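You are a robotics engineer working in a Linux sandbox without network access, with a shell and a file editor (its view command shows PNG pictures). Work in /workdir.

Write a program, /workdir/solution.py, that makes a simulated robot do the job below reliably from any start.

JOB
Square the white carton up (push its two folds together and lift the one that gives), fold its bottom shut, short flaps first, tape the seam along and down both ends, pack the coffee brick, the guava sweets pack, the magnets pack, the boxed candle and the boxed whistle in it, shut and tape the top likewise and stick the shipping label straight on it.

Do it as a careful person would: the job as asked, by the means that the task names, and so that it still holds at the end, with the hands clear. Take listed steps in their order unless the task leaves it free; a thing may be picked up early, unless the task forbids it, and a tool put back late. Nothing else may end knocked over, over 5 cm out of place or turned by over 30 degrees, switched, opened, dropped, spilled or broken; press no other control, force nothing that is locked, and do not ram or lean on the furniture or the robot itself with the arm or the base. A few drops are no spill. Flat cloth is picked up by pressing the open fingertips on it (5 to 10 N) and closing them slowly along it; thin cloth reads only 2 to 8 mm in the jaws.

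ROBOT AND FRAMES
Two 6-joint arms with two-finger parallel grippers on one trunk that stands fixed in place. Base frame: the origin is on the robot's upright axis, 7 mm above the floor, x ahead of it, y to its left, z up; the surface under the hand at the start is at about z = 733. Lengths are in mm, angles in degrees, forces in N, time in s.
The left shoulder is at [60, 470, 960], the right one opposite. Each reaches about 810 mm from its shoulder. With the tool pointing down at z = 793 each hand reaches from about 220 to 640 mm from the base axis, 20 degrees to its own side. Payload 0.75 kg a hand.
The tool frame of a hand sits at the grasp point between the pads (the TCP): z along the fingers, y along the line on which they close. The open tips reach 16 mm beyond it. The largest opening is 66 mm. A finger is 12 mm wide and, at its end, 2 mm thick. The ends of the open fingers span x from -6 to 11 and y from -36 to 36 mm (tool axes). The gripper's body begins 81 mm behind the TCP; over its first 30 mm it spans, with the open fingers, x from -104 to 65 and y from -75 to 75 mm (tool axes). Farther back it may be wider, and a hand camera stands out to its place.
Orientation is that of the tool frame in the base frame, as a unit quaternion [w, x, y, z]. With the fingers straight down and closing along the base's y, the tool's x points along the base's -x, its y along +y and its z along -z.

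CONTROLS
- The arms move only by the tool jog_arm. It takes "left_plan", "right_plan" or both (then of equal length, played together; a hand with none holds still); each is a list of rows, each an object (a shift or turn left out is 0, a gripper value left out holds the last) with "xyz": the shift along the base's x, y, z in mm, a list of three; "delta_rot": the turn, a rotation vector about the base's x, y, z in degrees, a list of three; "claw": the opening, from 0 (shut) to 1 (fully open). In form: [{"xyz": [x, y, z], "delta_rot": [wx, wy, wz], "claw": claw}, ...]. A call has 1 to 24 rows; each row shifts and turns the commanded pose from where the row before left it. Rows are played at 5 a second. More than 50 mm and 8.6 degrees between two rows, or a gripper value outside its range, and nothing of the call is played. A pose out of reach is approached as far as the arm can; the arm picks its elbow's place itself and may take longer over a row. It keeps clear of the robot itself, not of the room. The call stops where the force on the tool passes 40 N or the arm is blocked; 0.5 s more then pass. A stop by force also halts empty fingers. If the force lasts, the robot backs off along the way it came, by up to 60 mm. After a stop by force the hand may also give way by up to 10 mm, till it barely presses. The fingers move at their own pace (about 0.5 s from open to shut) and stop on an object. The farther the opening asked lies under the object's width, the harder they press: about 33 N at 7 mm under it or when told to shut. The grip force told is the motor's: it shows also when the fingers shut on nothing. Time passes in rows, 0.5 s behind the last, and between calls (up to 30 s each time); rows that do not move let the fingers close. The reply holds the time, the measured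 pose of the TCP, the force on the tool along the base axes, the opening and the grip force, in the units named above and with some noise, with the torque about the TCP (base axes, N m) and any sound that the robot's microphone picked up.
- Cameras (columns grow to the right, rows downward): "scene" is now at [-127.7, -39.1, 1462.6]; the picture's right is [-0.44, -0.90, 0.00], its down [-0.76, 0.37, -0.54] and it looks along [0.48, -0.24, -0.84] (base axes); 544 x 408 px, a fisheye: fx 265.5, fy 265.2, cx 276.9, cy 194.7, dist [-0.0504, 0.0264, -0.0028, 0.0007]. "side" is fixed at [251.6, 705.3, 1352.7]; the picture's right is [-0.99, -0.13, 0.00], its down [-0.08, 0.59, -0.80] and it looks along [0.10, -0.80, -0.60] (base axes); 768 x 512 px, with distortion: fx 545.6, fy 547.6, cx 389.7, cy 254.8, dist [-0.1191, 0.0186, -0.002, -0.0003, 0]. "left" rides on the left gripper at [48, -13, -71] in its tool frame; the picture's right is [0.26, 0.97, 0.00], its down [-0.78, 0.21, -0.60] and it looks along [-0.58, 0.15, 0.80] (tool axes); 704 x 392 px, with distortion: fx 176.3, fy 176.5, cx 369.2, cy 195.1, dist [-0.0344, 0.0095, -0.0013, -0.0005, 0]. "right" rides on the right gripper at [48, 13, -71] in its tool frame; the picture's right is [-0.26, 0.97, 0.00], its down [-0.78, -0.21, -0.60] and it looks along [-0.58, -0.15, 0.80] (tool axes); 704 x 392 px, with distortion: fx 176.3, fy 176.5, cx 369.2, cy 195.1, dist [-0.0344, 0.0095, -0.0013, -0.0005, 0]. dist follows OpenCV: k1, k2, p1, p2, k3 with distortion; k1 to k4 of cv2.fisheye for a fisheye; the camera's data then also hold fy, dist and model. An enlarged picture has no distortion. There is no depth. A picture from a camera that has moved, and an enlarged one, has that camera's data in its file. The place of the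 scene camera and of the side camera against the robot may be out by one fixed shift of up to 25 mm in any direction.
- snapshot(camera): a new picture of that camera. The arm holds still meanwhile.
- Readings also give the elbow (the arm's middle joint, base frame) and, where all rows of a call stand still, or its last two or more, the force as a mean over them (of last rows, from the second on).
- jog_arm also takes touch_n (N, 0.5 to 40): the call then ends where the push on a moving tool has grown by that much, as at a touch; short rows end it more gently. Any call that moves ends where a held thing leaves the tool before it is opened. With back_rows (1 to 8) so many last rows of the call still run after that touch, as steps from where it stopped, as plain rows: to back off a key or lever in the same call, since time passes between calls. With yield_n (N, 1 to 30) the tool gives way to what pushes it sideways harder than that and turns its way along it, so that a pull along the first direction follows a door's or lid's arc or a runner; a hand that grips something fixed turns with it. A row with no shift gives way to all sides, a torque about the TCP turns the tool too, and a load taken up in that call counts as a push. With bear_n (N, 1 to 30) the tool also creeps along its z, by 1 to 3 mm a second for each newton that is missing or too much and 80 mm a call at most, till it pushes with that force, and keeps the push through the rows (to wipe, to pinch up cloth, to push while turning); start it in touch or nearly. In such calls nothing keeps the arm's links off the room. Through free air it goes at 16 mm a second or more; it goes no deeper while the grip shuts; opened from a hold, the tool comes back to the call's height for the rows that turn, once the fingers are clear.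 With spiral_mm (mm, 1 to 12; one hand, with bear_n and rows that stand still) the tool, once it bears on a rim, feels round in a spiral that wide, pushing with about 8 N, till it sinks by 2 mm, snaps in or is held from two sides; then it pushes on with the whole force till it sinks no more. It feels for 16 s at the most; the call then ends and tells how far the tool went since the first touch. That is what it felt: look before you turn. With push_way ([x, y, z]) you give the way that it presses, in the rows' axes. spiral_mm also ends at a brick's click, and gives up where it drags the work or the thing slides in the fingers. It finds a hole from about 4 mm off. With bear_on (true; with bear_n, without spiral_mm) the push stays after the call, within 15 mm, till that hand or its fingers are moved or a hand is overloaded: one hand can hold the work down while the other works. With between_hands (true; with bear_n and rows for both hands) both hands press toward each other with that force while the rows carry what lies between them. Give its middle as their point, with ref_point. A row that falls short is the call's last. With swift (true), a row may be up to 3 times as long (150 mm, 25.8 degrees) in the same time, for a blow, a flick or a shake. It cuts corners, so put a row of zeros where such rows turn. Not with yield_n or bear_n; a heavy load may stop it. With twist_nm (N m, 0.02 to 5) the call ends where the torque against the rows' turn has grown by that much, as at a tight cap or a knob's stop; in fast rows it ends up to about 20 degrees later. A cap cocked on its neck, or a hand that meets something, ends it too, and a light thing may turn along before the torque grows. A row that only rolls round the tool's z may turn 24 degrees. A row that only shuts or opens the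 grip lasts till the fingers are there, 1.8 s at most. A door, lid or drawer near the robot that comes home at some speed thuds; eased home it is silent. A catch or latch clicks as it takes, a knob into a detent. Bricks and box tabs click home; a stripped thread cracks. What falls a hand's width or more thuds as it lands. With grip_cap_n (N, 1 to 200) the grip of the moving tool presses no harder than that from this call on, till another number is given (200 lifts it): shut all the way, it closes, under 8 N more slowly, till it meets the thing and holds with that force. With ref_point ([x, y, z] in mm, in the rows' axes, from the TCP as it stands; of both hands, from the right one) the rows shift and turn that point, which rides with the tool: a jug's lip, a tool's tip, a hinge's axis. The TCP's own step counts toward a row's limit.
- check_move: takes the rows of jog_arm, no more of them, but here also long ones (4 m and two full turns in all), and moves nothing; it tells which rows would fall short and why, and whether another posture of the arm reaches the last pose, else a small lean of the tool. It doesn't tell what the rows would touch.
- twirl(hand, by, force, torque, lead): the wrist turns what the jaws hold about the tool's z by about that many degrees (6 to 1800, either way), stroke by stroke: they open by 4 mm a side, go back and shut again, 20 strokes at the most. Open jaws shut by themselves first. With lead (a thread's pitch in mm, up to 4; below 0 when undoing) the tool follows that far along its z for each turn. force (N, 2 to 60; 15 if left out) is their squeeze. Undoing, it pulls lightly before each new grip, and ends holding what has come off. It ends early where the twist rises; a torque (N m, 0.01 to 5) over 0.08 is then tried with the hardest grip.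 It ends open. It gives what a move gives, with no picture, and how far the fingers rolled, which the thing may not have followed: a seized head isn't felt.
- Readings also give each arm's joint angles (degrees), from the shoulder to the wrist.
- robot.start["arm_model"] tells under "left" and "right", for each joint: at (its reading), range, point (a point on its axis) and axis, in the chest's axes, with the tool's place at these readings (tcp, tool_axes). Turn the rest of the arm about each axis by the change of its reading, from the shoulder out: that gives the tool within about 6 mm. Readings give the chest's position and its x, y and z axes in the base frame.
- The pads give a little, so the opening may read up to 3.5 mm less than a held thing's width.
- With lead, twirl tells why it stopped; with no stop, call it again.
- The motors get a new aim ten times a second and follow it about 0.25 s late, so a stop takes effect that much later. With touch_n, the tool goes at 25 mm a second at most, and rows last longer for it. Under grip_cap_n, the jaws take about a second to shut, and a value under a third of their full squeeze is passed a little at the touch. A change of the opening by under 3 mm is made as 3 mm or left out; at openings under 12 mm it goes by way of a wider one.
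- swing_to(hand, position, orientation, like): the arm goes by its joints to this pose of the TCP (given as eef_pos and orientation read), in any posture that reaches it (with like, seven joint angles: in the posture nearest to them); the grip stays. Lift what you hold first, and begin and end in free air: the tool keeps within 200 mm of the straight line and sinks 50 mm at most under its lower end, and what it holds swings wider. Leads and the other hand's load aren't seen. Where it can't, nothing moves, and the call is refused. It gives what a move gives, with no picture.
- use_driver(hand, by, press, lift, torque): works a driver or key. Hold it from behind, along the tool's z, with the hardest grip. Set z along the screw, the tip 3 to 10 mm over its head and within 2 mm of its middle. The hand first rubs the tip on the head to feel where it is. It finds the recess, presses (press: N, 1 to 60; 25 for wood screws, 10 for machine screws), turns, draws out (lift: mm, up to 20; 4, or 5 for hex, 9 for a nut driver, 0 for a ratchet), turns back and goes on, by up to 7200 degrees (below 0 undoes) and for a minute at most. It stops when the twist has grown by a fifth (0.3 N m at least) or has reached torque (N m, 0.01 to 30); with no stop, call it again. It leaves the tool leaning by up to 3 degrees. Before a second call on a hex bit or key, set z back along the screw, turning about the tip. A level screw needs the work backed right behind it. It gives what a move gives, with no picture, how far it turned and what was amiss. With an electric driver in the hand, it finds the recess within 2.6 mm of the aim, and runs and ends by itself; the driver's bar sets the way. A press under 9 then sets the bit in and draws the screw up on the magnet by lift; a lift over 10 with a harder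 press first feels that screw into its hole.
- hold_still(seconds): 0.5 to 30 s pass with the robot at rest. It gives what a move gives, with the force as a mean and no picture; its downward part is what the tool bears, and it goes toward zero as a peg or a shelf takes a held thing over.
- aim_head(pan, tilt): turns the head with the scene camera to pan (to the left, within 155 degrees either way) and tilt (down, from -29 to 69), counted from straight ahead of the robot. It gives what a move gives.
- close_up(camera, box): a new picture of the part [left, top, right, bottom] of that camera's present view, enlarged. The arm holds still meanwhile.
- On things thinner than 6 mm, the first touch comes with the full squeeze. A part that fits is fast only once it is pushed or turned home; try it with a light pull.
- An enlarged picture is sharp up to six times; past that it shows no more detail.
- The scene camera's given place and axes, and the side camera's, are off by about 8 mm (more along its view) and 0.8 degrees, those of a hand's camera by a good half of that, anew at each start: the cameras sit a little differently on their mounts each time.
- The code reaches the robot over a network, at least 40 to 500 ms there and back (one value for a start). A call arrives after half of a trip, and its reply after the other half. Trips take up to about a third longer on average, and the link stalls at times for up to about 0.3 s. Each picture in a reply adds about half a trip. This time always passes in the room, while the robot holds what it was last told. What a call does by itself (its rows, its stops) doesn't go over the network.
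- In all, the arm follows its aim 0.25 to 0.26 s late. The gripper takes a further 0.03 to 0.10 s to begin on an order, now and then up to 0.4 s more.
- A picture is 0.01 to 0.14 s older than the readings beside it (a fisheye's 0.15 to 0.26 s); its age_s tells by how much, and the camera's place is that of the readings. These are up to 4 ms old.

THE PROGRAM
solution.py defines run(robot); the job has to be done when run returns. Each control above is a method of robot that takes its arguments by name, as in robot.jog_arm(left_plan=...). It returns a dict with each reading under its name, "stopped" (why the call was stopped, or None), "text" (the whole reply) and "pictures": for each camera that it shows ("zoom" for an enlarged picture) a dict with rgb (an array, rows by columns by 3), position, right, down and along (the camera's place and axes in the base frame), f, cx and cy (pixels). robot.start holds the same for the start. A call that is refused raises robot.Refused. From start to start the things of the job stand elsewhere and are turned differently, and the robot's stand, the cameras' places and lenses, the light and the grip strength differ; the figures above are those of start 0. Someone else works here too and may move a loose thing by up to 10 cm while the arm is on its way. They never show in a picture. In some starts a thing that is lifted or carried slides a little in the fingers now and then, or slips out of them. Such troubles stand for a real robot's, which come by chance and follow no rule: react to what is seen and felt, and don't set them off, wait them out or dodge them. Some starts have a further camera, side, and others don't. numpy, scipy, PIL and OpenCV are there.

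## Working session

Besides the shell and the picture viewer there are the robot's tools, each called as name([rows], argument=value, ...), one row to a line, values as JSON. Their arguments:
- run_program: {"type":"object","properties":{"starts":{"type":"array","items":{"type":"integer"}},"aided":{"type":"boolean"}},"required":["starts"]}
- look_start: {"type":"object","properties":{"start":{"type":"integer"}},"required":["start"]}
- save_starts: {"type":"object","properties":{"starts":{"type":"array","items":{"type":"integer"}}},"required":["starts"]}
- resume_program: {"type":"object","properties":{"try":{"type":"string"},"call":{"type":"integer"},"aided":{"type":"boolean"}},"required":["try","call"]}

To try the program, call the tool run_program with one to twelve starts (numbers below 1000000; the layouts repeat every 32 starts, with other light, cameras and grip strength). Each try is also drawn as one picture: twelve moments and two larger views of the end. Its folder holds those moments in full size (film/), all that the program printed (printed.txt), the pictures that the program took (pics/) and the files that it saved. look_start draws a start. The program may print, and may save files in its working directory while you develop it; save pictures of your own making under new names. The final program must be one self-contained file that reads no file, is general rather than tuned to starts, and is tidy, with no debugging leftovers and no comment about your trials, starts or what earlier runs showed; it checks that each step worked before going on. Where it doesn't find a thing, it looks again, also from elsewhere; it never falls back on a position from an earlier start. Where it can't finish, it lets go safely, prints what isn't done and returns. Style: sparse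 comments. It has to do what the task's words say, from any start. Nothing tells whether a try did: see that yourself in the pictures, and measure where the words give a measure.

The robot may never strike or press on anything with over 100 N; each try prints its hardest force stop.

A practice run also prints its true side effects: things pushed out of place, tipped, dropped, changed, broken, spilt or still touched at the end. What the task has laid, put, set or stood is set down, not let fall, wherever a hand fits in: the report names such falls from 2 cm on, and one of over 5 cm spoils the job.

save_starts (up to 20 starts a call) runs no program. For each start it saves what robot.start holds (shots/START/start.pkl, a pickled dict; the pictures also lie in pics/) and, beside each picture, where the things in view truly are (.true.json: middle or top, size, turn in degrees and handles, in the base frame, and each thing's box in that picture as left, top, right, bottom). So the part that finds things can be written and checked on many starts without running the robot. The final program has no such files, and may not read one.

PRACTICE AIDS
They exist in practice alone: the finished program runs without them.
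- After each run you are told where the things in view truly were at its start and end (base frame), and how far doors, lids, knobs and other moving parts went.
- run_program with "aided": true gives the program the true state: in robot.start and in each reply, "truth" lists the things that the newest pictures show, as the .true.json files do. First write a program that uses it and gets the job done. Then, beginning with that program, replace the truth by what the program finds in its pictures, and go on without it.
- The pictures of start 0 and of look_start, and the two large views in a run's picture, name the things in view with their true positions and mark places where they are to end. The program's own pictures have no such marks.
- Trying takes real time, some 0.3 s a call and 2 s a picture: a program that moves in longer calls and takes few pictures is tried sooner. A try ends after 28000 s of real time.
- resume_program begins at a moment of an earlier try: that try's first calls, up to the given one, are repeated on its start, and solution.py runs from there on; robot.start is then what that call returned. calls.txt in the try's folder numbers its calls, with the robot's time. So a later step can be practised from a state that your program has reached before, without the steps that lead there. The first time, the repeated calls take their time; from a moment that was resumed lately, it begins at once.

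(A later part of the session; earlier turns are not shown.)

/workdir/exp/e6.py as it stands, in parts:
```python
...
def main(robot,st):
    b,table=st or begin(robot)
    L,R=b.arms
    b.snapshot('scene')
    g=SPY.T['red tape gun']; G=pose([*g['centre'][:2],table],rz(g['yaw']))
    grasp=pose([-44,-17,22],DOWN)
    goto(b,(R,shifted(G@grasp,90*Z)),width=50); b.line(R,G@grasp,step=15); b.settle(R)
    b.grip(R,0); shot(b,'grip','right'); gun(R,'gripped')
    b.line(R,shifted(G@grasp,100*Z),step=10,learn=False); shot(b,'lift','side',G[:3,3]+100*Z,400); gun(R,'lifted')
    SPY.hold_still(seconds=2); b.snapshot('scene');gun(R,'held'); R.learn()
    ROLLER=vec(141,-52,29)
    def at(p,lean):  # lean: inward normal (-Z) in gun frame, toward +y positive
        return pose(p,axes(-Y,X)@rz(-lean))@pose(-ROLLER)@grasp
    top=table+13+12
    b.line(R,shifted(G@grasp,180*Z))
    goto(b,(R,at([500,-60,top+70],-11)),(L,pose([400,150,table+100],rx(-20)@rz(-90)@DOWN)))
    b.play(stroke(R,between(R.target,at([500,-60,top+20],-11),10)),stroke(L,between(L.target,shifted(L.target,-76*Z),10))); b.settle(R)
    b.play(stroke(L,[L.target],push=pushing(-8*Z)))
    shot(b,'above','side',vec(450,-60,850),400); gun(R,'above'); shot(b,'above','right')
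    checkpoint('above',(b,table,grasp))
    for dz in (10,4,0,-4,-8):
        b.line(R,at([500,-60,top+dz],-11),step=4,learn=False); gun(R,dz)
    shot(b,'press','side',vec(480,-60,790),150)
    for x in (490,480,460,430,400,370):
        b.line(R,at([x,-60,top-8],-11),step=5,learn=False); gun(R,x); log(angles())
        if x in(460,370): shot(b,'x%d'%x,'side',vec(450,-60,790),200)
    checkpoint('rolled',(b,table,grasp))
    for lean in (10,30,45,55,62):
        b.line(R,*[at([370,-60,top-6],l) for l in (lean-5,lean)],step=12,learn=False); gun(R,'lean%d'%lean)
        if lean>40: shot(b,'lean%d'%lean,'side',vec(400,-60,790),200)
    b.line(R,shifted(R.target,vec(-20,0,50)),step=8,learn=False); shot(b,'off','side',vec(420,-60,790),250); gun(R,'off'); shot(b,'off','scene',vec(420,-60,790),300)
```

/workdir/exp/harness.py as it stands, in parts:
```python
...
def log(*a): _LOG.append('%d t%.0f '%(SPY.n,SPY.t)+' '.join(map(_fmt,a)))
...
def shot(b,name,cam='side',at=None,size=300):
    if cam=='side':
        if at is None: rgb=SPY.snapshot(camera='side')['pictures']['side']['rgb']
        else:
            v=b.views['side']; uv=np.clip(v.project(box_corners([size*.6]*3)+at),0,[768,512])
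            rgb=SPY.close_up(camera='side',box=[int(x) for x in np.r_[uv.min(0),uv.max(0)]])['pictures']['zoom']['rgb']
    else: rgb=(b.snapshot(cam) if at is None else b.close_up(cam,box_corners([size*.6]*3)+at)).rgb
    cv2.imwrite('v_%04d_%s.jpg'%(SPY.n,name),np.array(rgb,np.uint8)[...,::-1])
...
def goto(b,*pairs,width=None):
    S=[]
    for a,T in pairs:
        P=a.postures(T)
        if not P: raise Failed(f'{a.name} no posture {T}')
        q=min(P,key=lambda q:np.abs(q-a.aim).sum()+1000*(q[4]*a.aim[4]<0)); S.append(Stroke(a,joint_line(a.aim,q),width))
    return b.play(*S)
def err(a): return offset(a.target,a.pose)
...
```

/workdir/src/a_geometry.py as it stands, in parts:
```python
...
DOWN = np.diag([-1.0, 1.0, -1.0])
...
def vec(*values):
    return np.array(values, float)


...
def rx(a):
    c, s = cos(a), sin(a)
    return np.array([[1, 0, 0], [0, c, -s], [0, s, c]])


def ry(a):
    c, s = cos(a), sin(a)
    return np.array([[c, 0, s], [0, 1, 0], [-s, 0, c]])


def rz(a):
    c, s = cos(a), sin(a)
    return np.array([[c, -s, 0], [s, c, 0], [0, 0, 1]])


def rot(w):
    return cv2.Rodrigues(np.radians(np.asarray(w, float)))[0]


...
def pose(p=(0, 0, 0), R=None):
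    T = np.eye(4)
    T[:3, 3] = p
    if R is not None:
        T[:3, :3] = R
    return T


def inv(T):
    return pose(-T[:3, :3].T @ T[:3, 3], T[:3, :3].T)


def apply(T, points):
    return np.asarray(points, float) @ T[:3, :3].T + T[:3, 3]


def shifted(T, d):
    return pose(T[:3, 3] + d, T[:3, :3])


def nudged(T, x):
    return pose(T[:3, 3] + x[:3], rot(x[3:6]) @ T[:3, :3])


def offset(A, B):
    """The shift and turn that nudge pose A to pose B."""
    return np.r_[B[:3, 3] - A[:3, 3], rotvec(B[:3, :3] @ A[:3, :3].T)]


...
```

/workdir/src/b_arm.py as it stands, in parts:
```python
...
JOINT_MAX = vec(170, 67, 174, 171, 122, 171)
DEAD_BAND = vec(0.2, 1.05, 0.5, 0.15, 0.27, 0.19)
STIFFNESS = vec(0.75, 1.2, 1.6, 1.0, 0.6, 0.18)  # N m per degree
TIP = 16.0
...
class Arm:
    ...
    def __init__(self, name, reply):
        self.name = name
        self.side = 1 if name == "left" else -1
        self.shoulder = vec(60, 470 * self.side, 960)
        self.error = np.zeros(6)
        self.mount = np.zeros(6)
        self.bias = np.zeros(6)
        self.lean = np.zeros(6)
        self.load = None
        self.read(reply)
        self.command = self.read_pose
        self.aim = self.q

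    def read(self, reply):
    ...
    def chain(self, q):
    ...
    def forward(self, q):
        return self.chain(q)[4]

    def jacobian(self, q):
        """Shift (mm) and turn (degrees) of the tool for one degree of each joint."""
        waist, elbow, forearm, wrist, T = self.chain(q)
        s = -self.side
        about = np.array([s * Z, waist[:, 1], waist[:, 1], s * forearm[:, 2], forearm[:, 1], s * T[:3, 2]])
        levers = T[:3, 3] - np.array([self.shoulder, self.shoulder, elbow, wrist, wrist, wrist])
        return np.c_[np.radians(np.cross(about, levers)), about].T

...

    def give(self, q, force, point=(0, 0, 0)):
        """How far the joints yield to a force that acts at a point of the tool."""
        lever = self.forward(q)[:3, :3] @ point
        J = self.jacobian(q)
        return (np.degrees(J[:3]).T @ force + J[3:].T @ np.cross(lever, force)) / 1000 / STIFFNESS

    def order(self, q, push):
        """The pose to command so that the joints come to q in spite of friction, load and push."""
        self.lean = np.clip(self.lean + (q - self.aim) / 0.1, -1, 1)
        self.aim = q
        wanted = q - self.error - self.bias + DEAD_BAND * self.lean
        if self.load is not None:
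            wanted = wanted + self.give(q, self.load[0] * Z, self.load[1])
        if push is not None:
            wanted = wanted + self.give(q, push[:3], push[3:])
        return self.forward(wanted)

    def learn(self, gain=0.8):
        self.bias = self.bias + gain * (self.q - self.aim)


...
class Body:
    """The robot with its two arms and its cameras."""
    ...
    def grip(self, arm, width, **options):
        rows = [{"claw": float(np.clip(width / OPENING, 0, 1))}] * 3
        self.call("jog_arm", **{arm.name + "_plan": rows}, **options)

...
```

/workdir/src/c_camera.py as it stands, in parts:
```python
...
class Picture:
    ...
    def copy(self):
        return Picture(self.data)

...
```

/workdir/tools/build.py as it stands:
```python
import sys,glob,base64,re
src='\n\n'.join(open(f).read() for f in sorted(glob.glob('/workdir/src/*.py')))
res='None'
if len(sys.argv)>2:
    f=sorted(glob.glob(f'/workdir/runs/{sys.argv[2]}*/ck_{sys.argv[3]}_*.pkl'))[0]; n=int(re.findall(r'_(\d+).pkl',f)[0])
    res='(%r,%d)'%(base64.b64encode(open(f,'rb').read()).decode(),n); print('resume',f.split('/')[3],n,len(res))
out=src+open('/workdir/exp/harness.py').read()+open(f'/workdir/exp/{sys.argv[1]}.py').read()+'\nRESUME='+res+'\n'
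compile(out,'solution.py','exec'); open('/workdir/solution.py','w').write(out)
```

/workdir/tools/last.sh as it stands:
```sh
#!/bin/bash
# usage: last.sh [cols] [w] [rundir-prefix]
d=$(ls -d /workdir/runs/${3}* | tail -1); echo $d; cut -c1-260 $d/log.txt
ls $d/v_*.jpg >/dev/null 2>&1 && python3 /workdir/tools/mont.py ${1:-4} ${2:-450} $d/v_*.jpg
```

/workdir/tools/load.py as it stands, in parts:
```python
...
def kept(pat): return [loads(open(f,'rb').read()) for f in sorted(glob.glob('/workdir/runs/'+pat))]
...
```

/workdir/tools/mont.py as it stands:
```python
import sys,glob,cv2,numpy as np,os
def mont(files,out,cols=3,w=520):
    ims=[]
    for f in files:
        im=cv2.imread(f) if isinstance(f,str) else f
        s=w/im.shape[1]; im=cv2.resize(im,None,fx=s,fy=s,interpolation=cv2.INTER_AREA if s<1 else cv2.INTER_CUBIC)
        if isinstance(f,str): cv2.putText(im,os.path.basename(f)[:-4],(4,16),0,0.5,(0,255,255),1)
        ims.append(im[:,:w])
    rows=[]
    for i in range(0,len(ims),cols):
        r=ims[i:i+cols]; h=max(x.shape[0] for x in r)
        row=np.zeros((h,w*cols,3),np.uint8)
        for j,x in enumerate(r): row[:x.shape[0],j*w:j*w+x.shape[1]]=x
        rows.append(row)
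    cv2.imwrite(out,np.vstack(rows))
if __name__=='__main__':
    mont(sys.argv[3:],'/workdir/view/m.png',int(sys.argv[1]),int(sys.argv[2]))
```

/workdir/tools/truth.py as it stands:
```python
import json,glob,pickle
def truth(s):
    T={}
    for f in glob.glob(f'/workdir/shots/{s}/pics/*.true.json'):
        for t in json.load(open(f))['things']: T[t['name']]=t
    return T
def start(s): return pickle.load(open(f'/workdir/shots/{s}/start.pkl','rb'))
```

```bash
cd /workdir && sed -i 's#ls -d /workdir/runs/${3}\* | tail -1#ls -d /workdir/runs/${3:-*} | tail -1#' tools/last.sh && tools/last.sh 4 470 011_start1; cat > tools/an7.py <<'E'
exec(open('tools/load.py').read())
for run in ('011_start1','011_start12'):
  D=kept(run+'/kp_*_D.pkl')[0][0][0]
  class R: start=start(1)
  b=Body(R)
  for a in b.arms:
    DD=[d for d in D if d[1]==a.name]
    def dq(x,d):
        tag,n,cmd,q,lean,F,M=d
        c=pose(cmd[:3,3]+x[:3],cmd[:3,:3]@rot(x[3:6])); qc=q.copy()
        for _ in range(3): qc=qc+np.linalg.solve(a.jacobian(qc),offset(a.forward(qc),c))
        return qc-q
    def grav(q):
        w,e,f,wr,T=a.chain(q); u=w[:,0]
        return vec((e-a.shoulder)@u,(wr-e)@u,(T[:3,3]-wr)@u)/300, np.degrees(a.jacobian(q)[2,3:5])/200, np.cross(T[:3,0],Z)@T[:3,2]*a.side
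    def res(x):
        o=[]
        for d in DD:
            if d[0] in('free','big'):
                g,h,k=grav(d[3])
                o.append((dq(x,d)-x[6:12]*d[4]-vec(0,g@x[12:15],g[1:]@x[15:17],h[0]*x[17],h[1]*x[18],k*x[19]))*(np.abs(d[4])==1))
        return np.array(o)
    r=least_squares(lambda x:res(x).ravel(),np.zeros(20),loss='soft_l1',f_scale=.1)
    print(run,a.name,r.x[:6],r.x[6:12],r.x[12:],res(r.x).std(0))
    Q=np.array([dq(r.x,d) for d in DD]); TAU=np.array([np.degrees(a.jacobian(d[3])[:3]).T@d[5]/1000+a.jacobian(d[3])[3:].T@d[6] for d in DD])
    if a.name=='right' and run=='011_start1':
        for d,q,t in list(zip(DD,Q,TAU))[-13:]+list(zip(DD,Q,TAU))[8:16]: print(q,t,d[5],d[6])
E
python3 tools/an7.py
```

```text
/workdir/runs/011_start1
32 t64 calib 741.13 [224, 192, 128, 162, 271, 160, 167, 79, 135, 134, 304, 275] [0.3 0.9 0.3 0.6 0.6 0.5 0.4 0.3 0.6 0.5 0.3 0.3 1.4 1.2] [-26.3 -19.2   9.3   0.5   0.6  -0.6] [ 0.4  0.4 -0.3 -1.7  1.2  1. ] [ 0.6 -0.1  0.5 -2.2 -0.3 -0.1]
34 t67 CHECKPOINT cal real 57
78 t158 [-3.2  3.3 -2.9  0.6  0.5 -0.1] [-3.4  4.   2.6] [-2.9 -1.1 -1.9 -0.3  0.3  0.6] [-5.  -5.5  2.7]
79 t160 [-2.2  2.3 -1.2  0.3  0.2 -0.1] [-0.2  1.8  1.8] [-2.9 -1.   1.1 -0.2  0.3  0.5] [-3.1 -3.4  2.7]
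80 t161 [-2.3  2.  -0.7  0.2  0.2 -0.1] [-0.5  0.8  2.7] [-2.3  0.2  3.8  0.   0.1  0.8] [-2.1 -4.1  6.8]
81 t162 [-2.4  2.  -1.1  0.3  0.2 -0.1] [-0.3  1.7  1.7] [-2.3  0.5  6.7  0.1  0.1  0.8] [-6.9 -7.4 12.3]
82 t163 [-2.3  1.8  1.2  0.3  0.2 -0.2] [-2.6  3.1  6.4] [-1.5  1.   9.3  0.3 -0.   0.7] [-6.6 -6.7 14.8]
83 t164 [-2.   1.4  4.   0.2  0.1 -0.3] [-3.2  5.2 10.9] [-1.2  1.4 12.2  0.4 -0.1  0.7] [-6.4 -5.3 20.1]
84 t166 [-1.3  1.1  7.1  0.  -0.1 -0.5] [-4.4  6.9 15.4] [-1.1  1.4 15.2  0.4 -0.1  0.5] [-7.5 -8.8 21. ]
85 t167 [-1.5  1.6  4.6  0.1 -0.1 -0.4] [ 3.1 -1.   2.2] [-1.1  1.2 12.4  0.4 -0.2  0.4] [-3.1 -2.5  6. ]
86 t168 [-1.7  1.6  1.5  0.1 -0.1 -0.4] [ 4.4 -1.2 -0.4] [-1.2  1.1  9.5  0.3 -0.1  0.4] [-1.8 -1.   2.1]
87 t169 [-2.4  2.3 -1.3  0.3  0.1 -0.1] [ 2.1 -1.7 -2.5] [-1.6  0.7  6.7  0.2 -0.   0.4] [ 2.4  1.6 -1.6]
88 t170 [-3.6  3.2 -3.3  0.6  0.4 -0.1] [ 0.1 -0.5 -3.5] [-1.7  0.5  3.7  0.1  0.   0.4] [ 0.4  1.5 -1.5]
89 t171 [-3.8  3.5 -3.5  0.7  0.5 -0.1] [ 0.   0.4 -3.5] [-3.  -0.7  1.  -0.3  0.4  0.3] [-0.7 -0.3 -2.6]
90 t172 [-3.2  3.1 -3.3  0.7  0.6 -0.1] [ 0.   1.1 -3.9] [-3.3 -1.3 -2.  -0.4  0.5  0.3] [ 1.   0.8 -3.8]
90 t172 END real 127
011_start1 left [-0.57  0.98  8.18  0.74 -0.73 -0.13] [0.15 0.91 0.26 0.09 0.14 0.14] [-0.97 -0.69 -0.45 -0.37 -0.15  0.36  0.14 -0.27] [0.11 0.27 0.35 0.28 0.18 0.35]
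011_start1 right [ 0.06 -1.2   9.   -1.11 -0.59 -0.1 ] [0.15 1.07 0.43 0.18 0.25 0.14] [-0.51 -0.89 -0.08 -0.5  -0.27  0.46  0.34  0.22] [0.13 0.27 0.21 0.22 0.24 0.25]
[-0.11 -0.5  -0.34 -0.06 -0.18  0.03] [ 0.05 -0.05  1.94 -0.08  1.42 -0.05] [-5.0, -5.5, 2.7] [0.03, -0.07, 0.05]
[-0.09 -0.18 -0.29 -0.15 -0.54  0.03] [ 0.01 -0.38  1.11 -0.02  1.05 -0.01] [-3.1, -3.4, 2.7] [-0.1, 0.08, 0.01]
[-0.12  0.08 -0.18 -0.16 -0.61  0.33] [-0.53 -2.47  0.01 -0.16  1.01 -0.07] [-2.1, -4.1, 6.8] [-0.04, 0.14, 0.07]
[-0.11  0.4  -0.16 -0.25 -0.87  0.32] [ 0.17 -4.32  0.54  0.13  2.02 -0.1 ] [-6.9, -7.4, 12.3] [0.13, 0.13, 0.1]
[-0.07  0.69 -0.13 -0.27 -0.92  0.32] [ 0.21 -5.45 -0.09  0.11  2.13 -0.01] [-6.6, -6.7, 14.8] [-0.17, 0.21, 0.02]
[-0.09  1.   -0.09 -0.24 -1.15  0.22] [ 0.54 -7.72 -1.24  0.03  2.5   0.08] [-6.4, -5.3, 20.1] [-0.86, 0.38, -0.05]
[-0.07  1.33 -0.07 -0.26 -1.5   0.11] [-0.27 -7.57 -0.29 -0.21  3.14  0.11] [-7.5, -8.8, 21.0] [-0.84, 0.39, -0.08]
[-0.1  -1.02 -0.22 -0.14 -0.57 -0.08] [ 0.26 -2.24 -0.05  0.06  0.83  0.05] [-3.1, -2.5, 6.0] [-0.1, -0.03, -0.05]
[-0.1  -1.35 -0.24 -0.14 -0.3  -0.08] [ 0.24 -0.88 -0.01  0.14  0.2   0.08] [-1.8, -1.0, 2.1] [0.12, -0.14, -0.09]
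[-0.1  -1.69 -0.27 -0.14 -0.2  -0.07] [-0.39  0.38 -0.52 -0.08 -0.47  0.04] [2.4, 1.6, -1.6] [-0.06, 0.07, -0.04]
[-0.09 -2.   -0.42 -0.14  0.14 -0.07] [ 0.31  0.34 -0.28  0.17 -0.43  0.04] [0.4, 1.5, -1.5] [0.14, -0.09, -0.05]
[-0.12 -2.3  -0.55 -0.15 -0.06 -0.17] [ 0.11  1.23  0.7   0.07 -0.07  0.04] [-0.7, -0.3, -2.6] [0.16, -0.13, -0.05]
[-0.08 -2.65 -0.69 -0.17  0.05 -0.16] [-0.15  1.49  0.32  0.03 -0.44  0.04] [1.0, 0.8, -3.8] [0.17, -0.08, -0.05]
[ 0.02  0.36 -1.41  0.54 -0.21 -0.05] [-0.25  0.47  2.21 -0.45  1.52 -0.03] [-5.9, -4.4, -1.0] [-0.13, 0.12, 0.07]
[-0.16 -1.67 -1.2   0.1   0.01 -0.2 ] [-0.03  1.29  1.17 -0.2   0.23 -0.  ] [-1.1, -0.6, -2.9] [0.07, -0.14, -0.05]
[-0.06  0.07 -0.16  0.11 -0.6  -0.17] [ 0.03 -1.08 -0.98  0.18 -0.17 -0.02] [1.1, 0.5, 2.4] [-0.03, 0.15, 0.08]
[ 0.26 -0.11 -0.05 -0.08 -0.69 -0.23] [-0.05 -0.65 -0.68  0.07 -0.19  0.  ] [1.0, 0.5, 1.4] [-0.07, 0.07, 0.02]
[-0.16 -2.46 -0.91  0.14 -0.02  0.25] [ 0.06  1.57  0.57 -0.14 -0.31 -0.02] [1.5, 1.2, -3.2] [0.02, -0.14, -0.04]
[-0.26 -2.29 -0.59  0.07  0.51 -0.18] [-0.75  0.4  -1.93  0.06 -1.76  0.03] [8.1, 2.9, -0.3] [0.11, -0.11, -0.06]
[-0.01  0.13 -0.6   0.29  0.11 -0.37] [-0.43 -1.38 -1.06 -0.   -0.14 -0.02] [1.0, -0.5, 3.0] [-0.1, 0.13, 0.07]
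[-0.2  -2.37 -0.88  0.17 -0.24  0.03] [-0.27  1.06  0.16 -0.18 -0.21 -0.03] [2.4, 0.8, -1.5] [-0.1, 0.13, 0.09]
011_start12 left [-0.45  0.34 11.    1.28 -0.47  0.09] [0.15 0.95 0.46 0.13 0.16 0.2 ] [-1.04 -0.97  0.36 -0.15 -0.56  0.55  0.28  0.2 ] [0.08 0.21 0.18 0.21 0.16 0.18]
011_start12 right [ 0.11 -0.48  6.19 -0.32 -0.8  -0.2 ] [0.18 0.95 0.42 0.05 0.21 0.11] [-0.8  -0.99  0.04 -0.38  0.19  0.38  0.16  0.36] [0.09 0.23 0.19 0.28 0.17 0.31]
```

```bash
cd /workdir && python3 - <<'E'
s=open('tools/an7.py').read()
s=s[:s.index("    Q=np.array")]+"""    if a.name=='left' and run=='011_start1':
        for d,e in zip(DD,res(r.x)): print(d[0],d[3].round(),d[4].round(1),dq(r.x,d),e)
"""
exec(s)
E
```

```text
011_start1 left [-0.57  0.98  8.18  0.74 -0.73 -0.13] [0.15 0.91 0.26 0.09 0.14 0.14] [-0.97 -0.69 -0.45 -0.37 -0.15  0.36  0.14 -0.27] [0.11 0.27 0.35 0.28 0.18 0.35]
big [ -0. -20. 104.   2.  89.  -1.] [ 1.  1.  1.  1. -1. -1.] [-0.11 -0.25  0.19  0.02 -0.43 -0.18] [-0.26 -0.59  0.31 -0.08 -0.28 -0.05]
free [  1. -19. 107.   1.  87.  -4.] [ 1.  1.  1. -1. -1. -1.] [ 0.33 -0.11  0.03 -0.08  0.04  0.09] [ 0.17 -0.43  0.15  0.01  0.19  0.22]
free [ -1. -24. 102.   1.  87.  -4.] [-1. -1. -1. -1. -1. -1.] [-0.04 -1.38 -0.61 -0.21 -0.15  0.33] [ 0.11  0.07  0.04 -0.13  0.02  0.47]
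free [ -1. -24. 108.   5.  88.   2.] [ 0.3 -1.   1.   1.   1.   1. ] [ 0.13 -1.31 -0.11  0.06  0.3   0.18] [ 0.    0.11  0.01 -0.07  0.18  0.02]
free [  2. -24. 105.  -1.  90.  -1.] [ 1.  -0.3 -1.  -1.   1.  -1. ] [ 0.15 -0.07 -0.7  -0.08  0.13 -0.21] [-0.    0.   -0.06  0.02  0.01 -0.06]
free [ -2. -19. 101.   3.  88.  -3.] [-1.  1. -1.  1. -1. -1.] [-0.14 -0.26 -0.55  0.1  -0.35 -0.14] [ 0.01 -0.57  0.09 -0.02 -0.19 -0.02]
free [  3. -19. 106.   4.  92.  -3.] [1.  1.  1.  1.  1.  0.1] [-0.02 -0.11 -0.09  0.32  0.4  -0.07] [-0.17 -0.46  0.02  0.21  0.26 -0.  ]
free [  2. -24. 107.   4.  87.   1.] [-1. -1.  1. -1. -1.  1.] [ 0.01 -1.23 -0.12 -0.15 -0.13  0.38] [ 0.16  0.21  0.   -0.08  0.03  0.22]
big [26. 20. 82. 21. 57. 40.] [ 1.  1. -1.  1. -1.  1.] [ 0.09 -0.36 -0.81  0.07 -0.01  0.32] [-0.06  0.03 -0.15 -0.13  0.18  0.06]
free [23. 22. 78. 18. 56. 38.] [-1.  1. -1. -1. -1. -1.] [-0.17 -0.37 -0.63  0.09 -0.35 -0.24] [-0.02  0.07  0.03  0.09 -0.16 -0.23]
free [27. 18. 76. 23. 60. 38.] [ 1. -1. -1.  1.  1.  1.] [ 0.11 -2.62 -0.51  0.52 -0.02  0.13] [-0.04 -0.4   0.16  0.3  -0.1  -0.15]
free [22. 18. 80. 24. 61. 40.] [-1.   0.2  1.   1.   1.   1. ] [-0.02 -1.6   0.22  0.06 -0.07  0.19] [ 0.13 -0.    0.36 -0.16 -0.16 -0.08]
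free [26. 20. 83. 19. 60. 37.] [ 1.  1.  1. -1. -1. -1.] [ 0.23 -0.2   0.12  0.03 -0.18 -0.24] [ 0.08  0.17  0.24  0.02 -0.01 -0.22]
free [26. 22. 82. 23. 59. 38.] [-1.  1. -1.  1. -1.  1.] [-0.13 -0.35 -0.72  0.14 -0.13  0.29] [ 0.02  0.05 -0.07 -0.08  0.04  0.03]
free [26. 22. 78. 19. 60. 44.] [ 1.   0.8 -1.  -1.   1.   1. ] [ 0.26 -0.57 -0.44 -0.   -0.11  0.06] [ 0.11  0.    0.22 -0.01 -0.2  -0.2 ]
free [24. 20. 77. 23. 55. 36.] [-1. -1. -1.  1. -1. -1.] [-0.07 -2.71 -0.31  0.21 -0.44 -0.13] [ 0.08 -0.45  0.36  0.   -0.24 -0.14]
big [ 10.  35.  50. -38.  39.  88.] [-1.  1. -1. -1. -1.  1.] [-0.08 -0.81 -0.06 -0.87 -0.63  0.99] [ 0.08 -0.06  0.65 -0.64 -0.4   0.68]
free [ 12.  36.  49. -37.  37.  88.] [ 1.  1. -1.  1. -1. -1.] [ 0.18 -0.59 -0.04 -0.41 -0.25  0.38] [ 0.03  0.17  0.67 -0.37 -0.02  0.34]
free [  6.  36.  52. -35.  36.  86.] [-1. -1.  1.  1. -1. -1.] [-0.04 -3.   -0.04 -0.13 -0.08  0.09] [ 0.12 -0.41  0.15 -0.1   0.15  0.06]
free [ 11.  36.  52. -40.  36.  86.] [ 1. -1.  1. -1. -1. -1.] [ 0.13 -2.8  -0.29 -0.17 -0.14 -0.1 ] [-0.02 -0.21 -0.1   0.06  0.09 -0.12]
free [ 10.  37.  49. -37.  41.  91.] [-1.  1. -1.  1.  1.  1.] [-0.16 -0.24 -1.4   0.26  0.48 -0.21] [-0.    0.51 -0.69  0.31  0.43 -0.53]
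free [  8.  37.  46. -39.  42.  86.] [-1. -1. -1. -1.  1. -1.] [-0.13 -2.79 -0.4  -0.66 -0.31  0.22] [ 0.03 -0.21  0.3  -0.41 -0.35  0.2 ]
free [  9.  35.  52. -36.  42.  92.] [ 1. -1.  1.  1.  1.  1.] [ 0.25 -2.74 -0.32 -0.4  -0.16  0.3 ] [ 0.1  -0.19 -0.14 -0.35 -0.21 -0.01]
free [  7.  36.  54. -40.  39.  89.] [-1.  1.  1. -1. -1. -1.] [-0.2  -0.16 -0.48 -0.11 -0.18 -0.26] [-0.05  0.58 -0.29  0.13  0.04 -0.28]
big [ 19. -11. 130.  63.  30. -62.] [ 1. -1.  1.  1. -1. -1.] [ 0.24 -1.51 -0.33 -0.34 -0.06  0.71] [ 0.09  0.21 -0.2  -0.58  0.09  0.77]
free [ 20. -13. 133.  60.  27. -62.] [ 1. -1.  1. -1. -1. -1.] [ 0.19 -1.65 -0.04 -0.17 -0.13  0.3 ] [ 0.04  0.03  0.08 -0.2   0.03  0.38]
free [ 21. -13. 132.  59.  33. -64.] [ 1.  -0.8 -1.  -1.   1.  -1. ] [ 0.18 -1.23 -0.56  0.67  0.02 -0.22] [ 0.03  0.    0.08  0.62 -0.1  -0.14]
free [ 18.  -7. 128.  61.  26. -59.] [-1.  1. -1.  1. -1.  1.] [-0.08 -0.2  -0.67  0.26 -0.41  0.41] [ 0.07 -0.25 -0.03  0.05 -0.26  0.2 ]
free [ 23. -10. 134.  58.  32. -61.] [ 1. -1.  1. -1.  1. -1.] [ 0.03 -1.53  0.29  0.64  0.11 -0.94] [-0.12  0.14  0.38  0.6  -0.02 -0.87]
free [ 17. -12. 129.  64.  31. -59.] [-1. -1. -1.  1. -1.  1.] [-0.33 -1.74 -0.6   0.64 -0.14 -0.29] [-0.18 -0.02  0.06  0.4   0.01 -0.51]
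free [ 18. -12. 132.  64.  27. -65.] [ 1.   1.   1.  -0.1 -1.  -1. ] [ 0.32 -0.05 -0.18 -0.34 -0.43  0.64] [ 0.17 -0.17 -0.05 -0.   -0.27  0.72]
free [ 21. -13. 127.  62.  30. -58.] [ 1. -1. -1. -1.  1.  1.] [ 0.04 -1.58 -0.71  0.63  0.31 -0.3 ] [-0.11  0.15 -0.04  0.58  0.2  -0.51]
big [10. 11. 60. 92. 67. -0.] [-1.  1. -1.  1.  1.  1.] [-0.3  -0.22 -0.75  0.74  0.11  0.05] [-0.15  0.01 -0.11  0.33  0.02 -0.34]
free [ 9. 12. 57. 93. 67.  1.] [-1.  1. -1.  1. -1.  1.] [-0.26 -0.12 -1.25  0.34 -0.01  0.64] [-0.11  0.12 -0.61 -0.06  0.17  0.25]
free [ 6.  7. 63. 93. 70. -3.] [-1.  -1.   1.   0.7  1.  -1. ] [-0.19 -1.84 -0.6   0.21  0.23  0.12] [-0.04  0.13 -0.48 -0.    0.14  0.01]
free [ 6. 12. 61. 92. 71.  1.] [ 0.4  1.  -1.  -1.   1.   1. ] [ 0.19 -0.11 -1.2   0.17  0.21  0.52] [ 0.    0.13 -0.56 -0.07  0.11  0.13]
free [10.  8. 62. 92. 72. -3.] [ 1. -1.  1. -1.  1. -1.] [ 0.23 -2.17 -0.31  0.17  0.13 -0.1 ] [ 0.08 -0.19 -0.2  -0.06  0.04 -0.21]
free [ 9. 11. 61. 95. 70. -4.] [-1.  1. -1.  1. -1. -1.] [-0.35 -0.18 -0.83  0.51 -0.09  0.32] [-0.19  0.03 -0.19  0.1   0.08  0.  ]
free [ 6. 11. 63. 93. 67.  1.] [-1.  1.  1. -1. -1.  1.] [-0.2  -0.31 -0.27 -0.17 -0.24  0.65] [-0.05 -0.07 -0.14 -0.4  -0.07  0.26]
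free [11.  7. 59. 90. 66. -0.] [ 1. -1. -1. -1. -1. -1.] [-0.08 -1.56 -1.88 -0.21  0.06  0.83] [-0.24  0.4  -1.24 -0.42  0.25  0.72]
011_start1 right [ 0.06 -1.2   9.   -1.11 -0.59 -0.1 ] [0.15 1.07 0.43 0.18 0.25 0.14] [-0.51 -0.89 -0.08 -0.5  -0.27  0.46  0.34  0.22] [0.13 0.27 0.21 0.22 0.24 0.25]
011_start12 left [-0.45  0.34 11.    1.28 -0.47  0.09] [0.15 0.95 0.46 0.13 0.16 0.2 ] [-1.04 -0.97  0.36 -0.15 -0.56  0.55  0.28  0.2 ] [0.08 0.21 0.18 0.21 0.16 0.18]
011_start12 right [ 0.11 -0.48  6.19 -0.32 -0.8  -0.2 ] [0.18 0.95 0.42 0.05 0.21 0.11] [-0.8  -0.99  0.04 -0.38  0.19  0.38  0.16  0.36] [0.09 0.23 0.19 0.28 0.17 0.31]
```

```bash
cd /workdir && python3 - <<'E'
s=open('src/b_arm.py').read()
s=s.replace("DEAD_BAND = vec(0.2, 1.05, 0.5, 0.15, 0.27, 0.19)","DEAD_BAND = vec(0.16, 0.97, 0.42, 0.12, 0.2, 0.15)")
s=s.replace("STIFFNESS = vec(0.75, 1.2, 1.6, 1.0, 0.6, 0.18)","STIFFNESS = vec(2.5, 4.5, 4.0, 1.2, 1.5, 0.4)")
s=s.replace("        self.bias = np.zeros(6)\n","")
s=s.replace("        self.command = self.read_pose\n        self.aim = self.q\n","        self.command = self.forward(self.q + self.sag(self.q))\n        self.aim = self.q\n")
s=s.replace('''    def give(self''','''    def sag(self, q):
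        """How far the joints have to be sent on to bear the arm's own weight."""
        waist, elbow, _, wrist, T = self.chain(q)
        out = np.diff([self.shoulder, elbow, wrist, T[:3, 3]], axis=0) @ waist[:, 0] / 300
        lift = self.jacobian(q)[2]
        return vec(0, out @ [-0.9, -0.8, -0.15], out @ [0, -0.35, -0.2], 0.125 * lift[3], 0.065 * lift[4],
                   -0.25 * self.side * T[2, 1])

    def give(self''')
s=s.replace("wanted = q - self.error - self.bias + DEAD_BAND * self.lean","wanted = q - self.error + self.sag(q) + DEAD_BAND * self.lean")
s=s.replace('''    def learn(self, gain=0.8):
        self.bias = self.bias + gain * (self.q - self.aim)''','''    def learn(self, gain=0.7):
        """A miss in free air tells that the robot's commanded pose is not quite where it is taken to be."""
        self.command = nudged(self.command, gain * offset(self.target, self.pose))''')
open('src/b_arm.py','w').write(s)
s=open('exp/e6.py').read()
s=s.replace("grasp=pose([-44,-17,22],DOWN)","grasp=pose([-44,-17,15],ry(-33)@DOWN)@pose([-3.5,0,-6.6])")
s=s.replace("goto(b,(R,shifted(G@grasp,90*Z)),width=50)","goto(b,(R,shifted(G@grasp,90*Z)),width=50); log(err(R))")
s=s.replace("b.grip(R,0); shot","b.grip(R,0); R.load=(4,apply(inv(grasp),[20,-5,25])); shot")
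s=s.replace("[500,-60","[440,-60").replace("(490,480,460,430,400,370)","(430,420,400,370,340,310)").replace("in(460,370)","in(400,310)").replace("[370,-60","[310,-60")
s=s.replace("goto(b,(R,at([440,-60,top+70],-11)),(L,pose([400,150,table+100],rx(-20)@rz(-90)@DOWN)))","goto(b,(R,at([440,-60,top+70],-11)),(L,pose([380,60,table+100],rx(-45)@rz(90)@DOWN))); log(err(L),err(R))")
s=s.replace("shot(b,'press','side',vec(480,-60,790),150)","shot(b,'press','left')").replace("shot(b,'x%d'%x,'side',vec(450,-60,790),200)","shot(b,'x%d'%x,'scene',vec(380,-60,790),200)").replace("shot(b,'lean%d'%lean,'side',vec(400,-60,790),200)","shot(b,'lean%d'%lean,'left',vec(330,-60,780),100)")
open('exp/e6.py','w').write(s)
E
sed -i 's/rx(-45)@rz(90)@DOWN/rx(-50)@rz(90)@DOWN/' exp/e6.py; python3 tools/build.py e6 009 cal; python3 - <<'E'
exec(open('/workdir/tools/load.py').read())
print(rx(-50)@rz(90)@DOWN)
E
```

```text
resume 009_start4 34 27195
[[-0.   -1.    0.  ]
 [-0.64  0.   -0.77]
 [ 0.77 -0.   -0.64]]
```

```bash
cd /workdir && sed -i 's/rx(-50)@rz(90)@DOWN/rx(-30)@rz(-90)@DOWN/' exp/e6.py; python3 tools/build.py e6 009 cal
```

```text
resume 009_start4 34 27195
```

resume_program(try="009_start4", call=34, aided=true)

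```text
start 4: the program ran to its end; ended at 133 s after 40 calls; force stops 0; side effects: order carton back is still touched; order carton back bottom is still touched; order gun is still touched; picture: runs/012_start4/film.png
truly, at the start (base frame, mm): white carton middle [412.0, 122.0, 751.0], turned -87.0 degrees; coffee brick middle [292.0, 342.0, 767.0], turned -87.0 degrees; white carton inside top [368.0, 120.0, 837.0], turned -87.0 degrees; guava sweets pack middle [397.0, 394.0, 764.0], turned 153.0 degrees; magnets pack middle [502.0, 347.0, 761.0], turned 97.0 degrees; boxed candle middle [602.0, 362.0, 768.0], turned 78.0 degrees; boxed whistle middle [617.0, 106.0, 766.0], turned 170.0 degrees; shipping label middle [637.0, -93.0, 824.0], turned -87.0 degrees; white carton left wall middle [411.0, 157.0, 757.0], turned to 2.0 degrees (shut 90.0, open 0.0); white carton left top flap middle [501.0, 161.0, 757.0], turned to 0.0 degrees (shut 90.0, open 0.0); white carton left bottom flap middle [321.0, 153.0, 757.0], turned to 0.0 degrees (shut 90.0, open 0.0); white carton front top flap middle [506.0, 126.0, 751.0], turned to 0.0 degrees (shut 90.0, open 0.0); white carton front bottom flap middle [319.0, 118.0, 751.0], turned to 0.0 degrees (shut 90.0, open 0.0); red tape gun middle [471.0, -307.0, 778.0], turned 13.0 degrees; leaflet middle [807.0, 215.0, 881.0], turned -87.0 degrees
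truly, at the end (base frame, mm): coffee brick middle [292.0, 342.0, 767.0], turned -87.0 degrees; white carton inside top [369.0, 118.0, 837.0], turned -87.0 degrees; guava sweets pack middle [397.0, 394.0, 764.0], turned 153.0 degrees; magnets pack middle [502.0, 347.0, 761.0], turned 97.0 degrees; boxed candle middle [602.0, 362.0, 768.0], turned 78.0 degrees; boxed whistle middle [617.0, 106.0, 766.0], turned 170.0 degrees; shipping label middle [637.0, -93.0, 824.0], turned -87.0 degrees; red tape gun middle [460.0, -56.0, 844.0], turned -180.0 degrees; white carton front bottom flap middle [320.0, 116.0, 751.0], turned to 0.0 degrees (shut 90.0, open 0.0); white carton left wall middle [412.0, 155.0, 758.0], turned to 2.0 degrees (shut 90.0, open 0.0); white carton left bottom flap middle [322.0, 151.0, 758.0], turned to 0.0 degrees (shut 90.0, open 0.0); white carton back wall middle [422.0, -50.0, 760.0], turned to 178.0 degrees (shut 90.0, open 0.0); white carton back bottom flap middle [328.0, -54.0, 760.0], turned to 0.4 degrees (shut 90.0, open 0.0); white carton back top flap middle [515.0, -45.0, 760.0], turned to 0.0 degrees (shut 90.0, open 0.0); white carton front top flap middle [507.0, 124.0, 751.0], turned to 0.0 degrees (shut 90.0, open 0.0); white carton left top flap middle [502.0, 159.0, 758.0], turned to 0.0 degrees (shut 90.0, open 0.0)
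truly, parts that move: white carton left wall turns from 90 (shut) to 0 (open) degrees: 2 at the start, 2 to 2 on the way, 2 at the end; white carton left top flap turns from 90 (shut) to 0 (open) degrees: 0 at the start, 0 to 0 on the way, 0 at the end; white carton left bottom flap turns from 90 (shut) to 0 (open) degrees: 0 at the start, 0 to 0 on the way, 0 at the end; white carton front top flap turns from 90 (shut) to 0 (open) degrees: 0 at the start, 0 to 0 on the way, 0 at the end; white carton front bottom flap turns from 90 (shut) to 0 (open) degrees: 0 at the start, 0 to 0 on the way, 0 at the end; white carton right wall turns from 90 (shut) to 0 (open) degrees: 2 at the start, 2 to 2 on the way, 2 at the end; white carton right bottom flap turns from 90 (shut) to 0 (open) degrees: -0 at the start, -0.1 to -0 on the way, -0.1 at the end; white carton right top flap turns from 90 (shut) to 0 (open) degrees: -0 at the start, -0 to -0 on the way, -0 at the end
<run_path>.Failed: the right arm does not reach
```

```bash
cd /workdir && tools/last.sh 4 470 | grep -v ' W2'
```

```text
/workdir/runs/012_start4
36 t77 [ 0.8 -0.9  5.1 -0.2 -1.1 -0.1]
39 t81 gripped gun [-42.3  16.9  18.5] [ 36.1   1.3 -33. ] tilt 0 w 21.70 None err [-0.9  1.  -0.2 -0.1 -0.4 -0.2] F [-2.7 -0.8  2.7] []
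41 t84 lifted gun [-41.9  18.   19.9] [ 34.1   1.2 -34.6] tilt 3 w 21.70 None err [ 1.1  1.4  0.2  0.1 -0.1  0.4] F [ 0.4 -1.3 -8.4] []
43 t87 held gun [-41.9  18.   19.9] [ 34.1   1.2 -34.6] tilt 3 w 21.70 None err [ 1.1  1.4  0.2  0.1 -0.1  0.4] F [ 0.4 -1.3 -8.4] []
46 t96 [ 1.2 -0.7  8.4 -1.1  0.  -0. ] [-1.1 -1.6  2.3  0.1  0.6 -0.2]
51 t102 above gun [-39.9  14.8  21.7] [ 35.9  -1.6 -33.8] tilt 93 w 21.70 None err [ 0.9  0.1 -0.3 -0.1 -0.  -0.2] F [ 1.   0.9 -1.9] []
53 t103 CHECKPOINT above real 36
54 t105 10 gun [-40.3  14.6  21.6] [ 35.8  -2.  -33.4] tilt 93 w 21.70 32.60 err [-0.9  0.1  1.1  0.1  0.1  0.2] F [ 1.9  0.1 -1. ] []
55 t106 4 gun [-40.3  14.6  22. ] [ 35.9  -1.7 -33.1] tilt 93 w 21.70 33.00 err [-1.  -0.2  2.2  0.1 -0.1  0.1] F [ 1.9  1.5 -1.3] []
56 t108 0 gun [-40.2  15.2  21.2] [ 36.2  -2.1 -33.9] tilt 93 w 21.70 33.10 err [-0.5  0.4  2.6  0.2 -0.   0.1] F [ 0.6  0.1 -0.7] []
57 t109 -4 gun [-40.2  15.2  21.4] [ 36.1  -1.6 -34. ] tilt 93 w 21.70 33.20 err [-0.8  0.8  6.6  0.6 -0.3  0.2] F [-2.1 -1.4  2.7] []
58 t110 -8 gun [-40.5  14.8  21.4] [ 36.2  -1.8 -33.5] tilt 93 w 21.70 33.30 err [-0.5  1.7 10.9  1.  -0.5  0.2] F [1.4 0.7 4.4] []
60 t112 430 gun [-40.8  14.4  20.7] [ 36.4  -2.1 -33.5] tilt 93 w 21.70 33.30 err [ 1.8  0.6 10.8  0.9 -0.5  0.2] F [7.2 4.5 0.5] []
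61 t113 420 gun [-40.8  15.3  21. ] [ 36.7  -2.1 -33.3] tilt 93 w 21.70 33.60 err [ 1.9  0.3 10.7  1.1 -0.6  0.1] F [6.6 2.7 0.8] []
62 t115 400 gun [-40.8  14.4  21. ] [ 35.7  -1.8 -32.5] tilt 93 w 21.70 32.70 err [ 2.6  0.2 10.9  1.1 -0.8  0. ] F [7.  4.4 1.1] []
64 t118 370 gun [-41.   14.9  20.7] [ 36.2  -2.2 -32.2] tilt 93 w 21.70 32.60 err [ 2.1 -0.4 10.8  1.  -0.9 -0. ] F [ 6.3  3.  -0.2] []
65 t120 340 gun [-41.1  14.8  20.4] [ 36.1  -2.2 -32.6] tilt 92 w 21.70 32.90 err [ 2.1 -0.1 10.6  0.9 -0.9  0.4] F [6.2 3.7 1. ] []
66 t122 310 gun [-40.9  15.   20. ] [ 36.3  -1.8 -32.4] tilt 93 w 21.70 33.50 err [ 1.4 -0.  10.5  1.3 -0.5  0.2] F [4.8 4.4 1.4] []
68 t124 CHECKPOINT rolled real 67
69 t126 lean10 gun [-41.5  15.   20.9] [ 35.8  -1.7 -32. ] tilt 92 w 21.70 32.60 err [ 0.2 -0.4  7.4  1.   0.7 -0.3] F [-4.9 -4.1  1. ] []
70 t129 lean30 gun [-41.3  15.4  20.8] [ 36.   -0.5 -31.1] tilt 92 w 21.70 33.00 err [-0.8 -0.3  6.1  1.   0.8 -0.1] F [-8.7 -2.9 -0.3] []
71 t131 lean45 gun [-42.5  15.8  19.5] [ 37.2  -0.8 -30.4] tilt 90 w 21.70 33.00 err [-0.3  2.8 18.4  1.7  0.2 -0.2] F [-9.6 -3.1  7.6] []
73 t133 lean55 gun [-43.3  14.7  17.4] [ 38.6   0.1 -28.1] tilt 90 w 22.00 33.30 err [ 7.6  3.5 37.6  3.3  0.7 -1.3] F [-5.1 -2.5 16.7] []
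74 t133 
 line 688, in main|b.line(R,*[at([310,-60,top-6],l) for l in (lean-5,lean)],step=12,learn=False); gun(R,'lean%d'%lean)|
 line 334, in line|return self.play(stroke(arm, through([arm.target, *poses], step, turn), width, push), **options)|
 line 269, in stroke|return Stroke(arm, arm.track(poses), width, push)|
 line 257, in __init__|raise Failed(f"the {arm.name} arm does not reach")|<run_path>.Failed: the right arm does not reach
74 t133 END real 82
```

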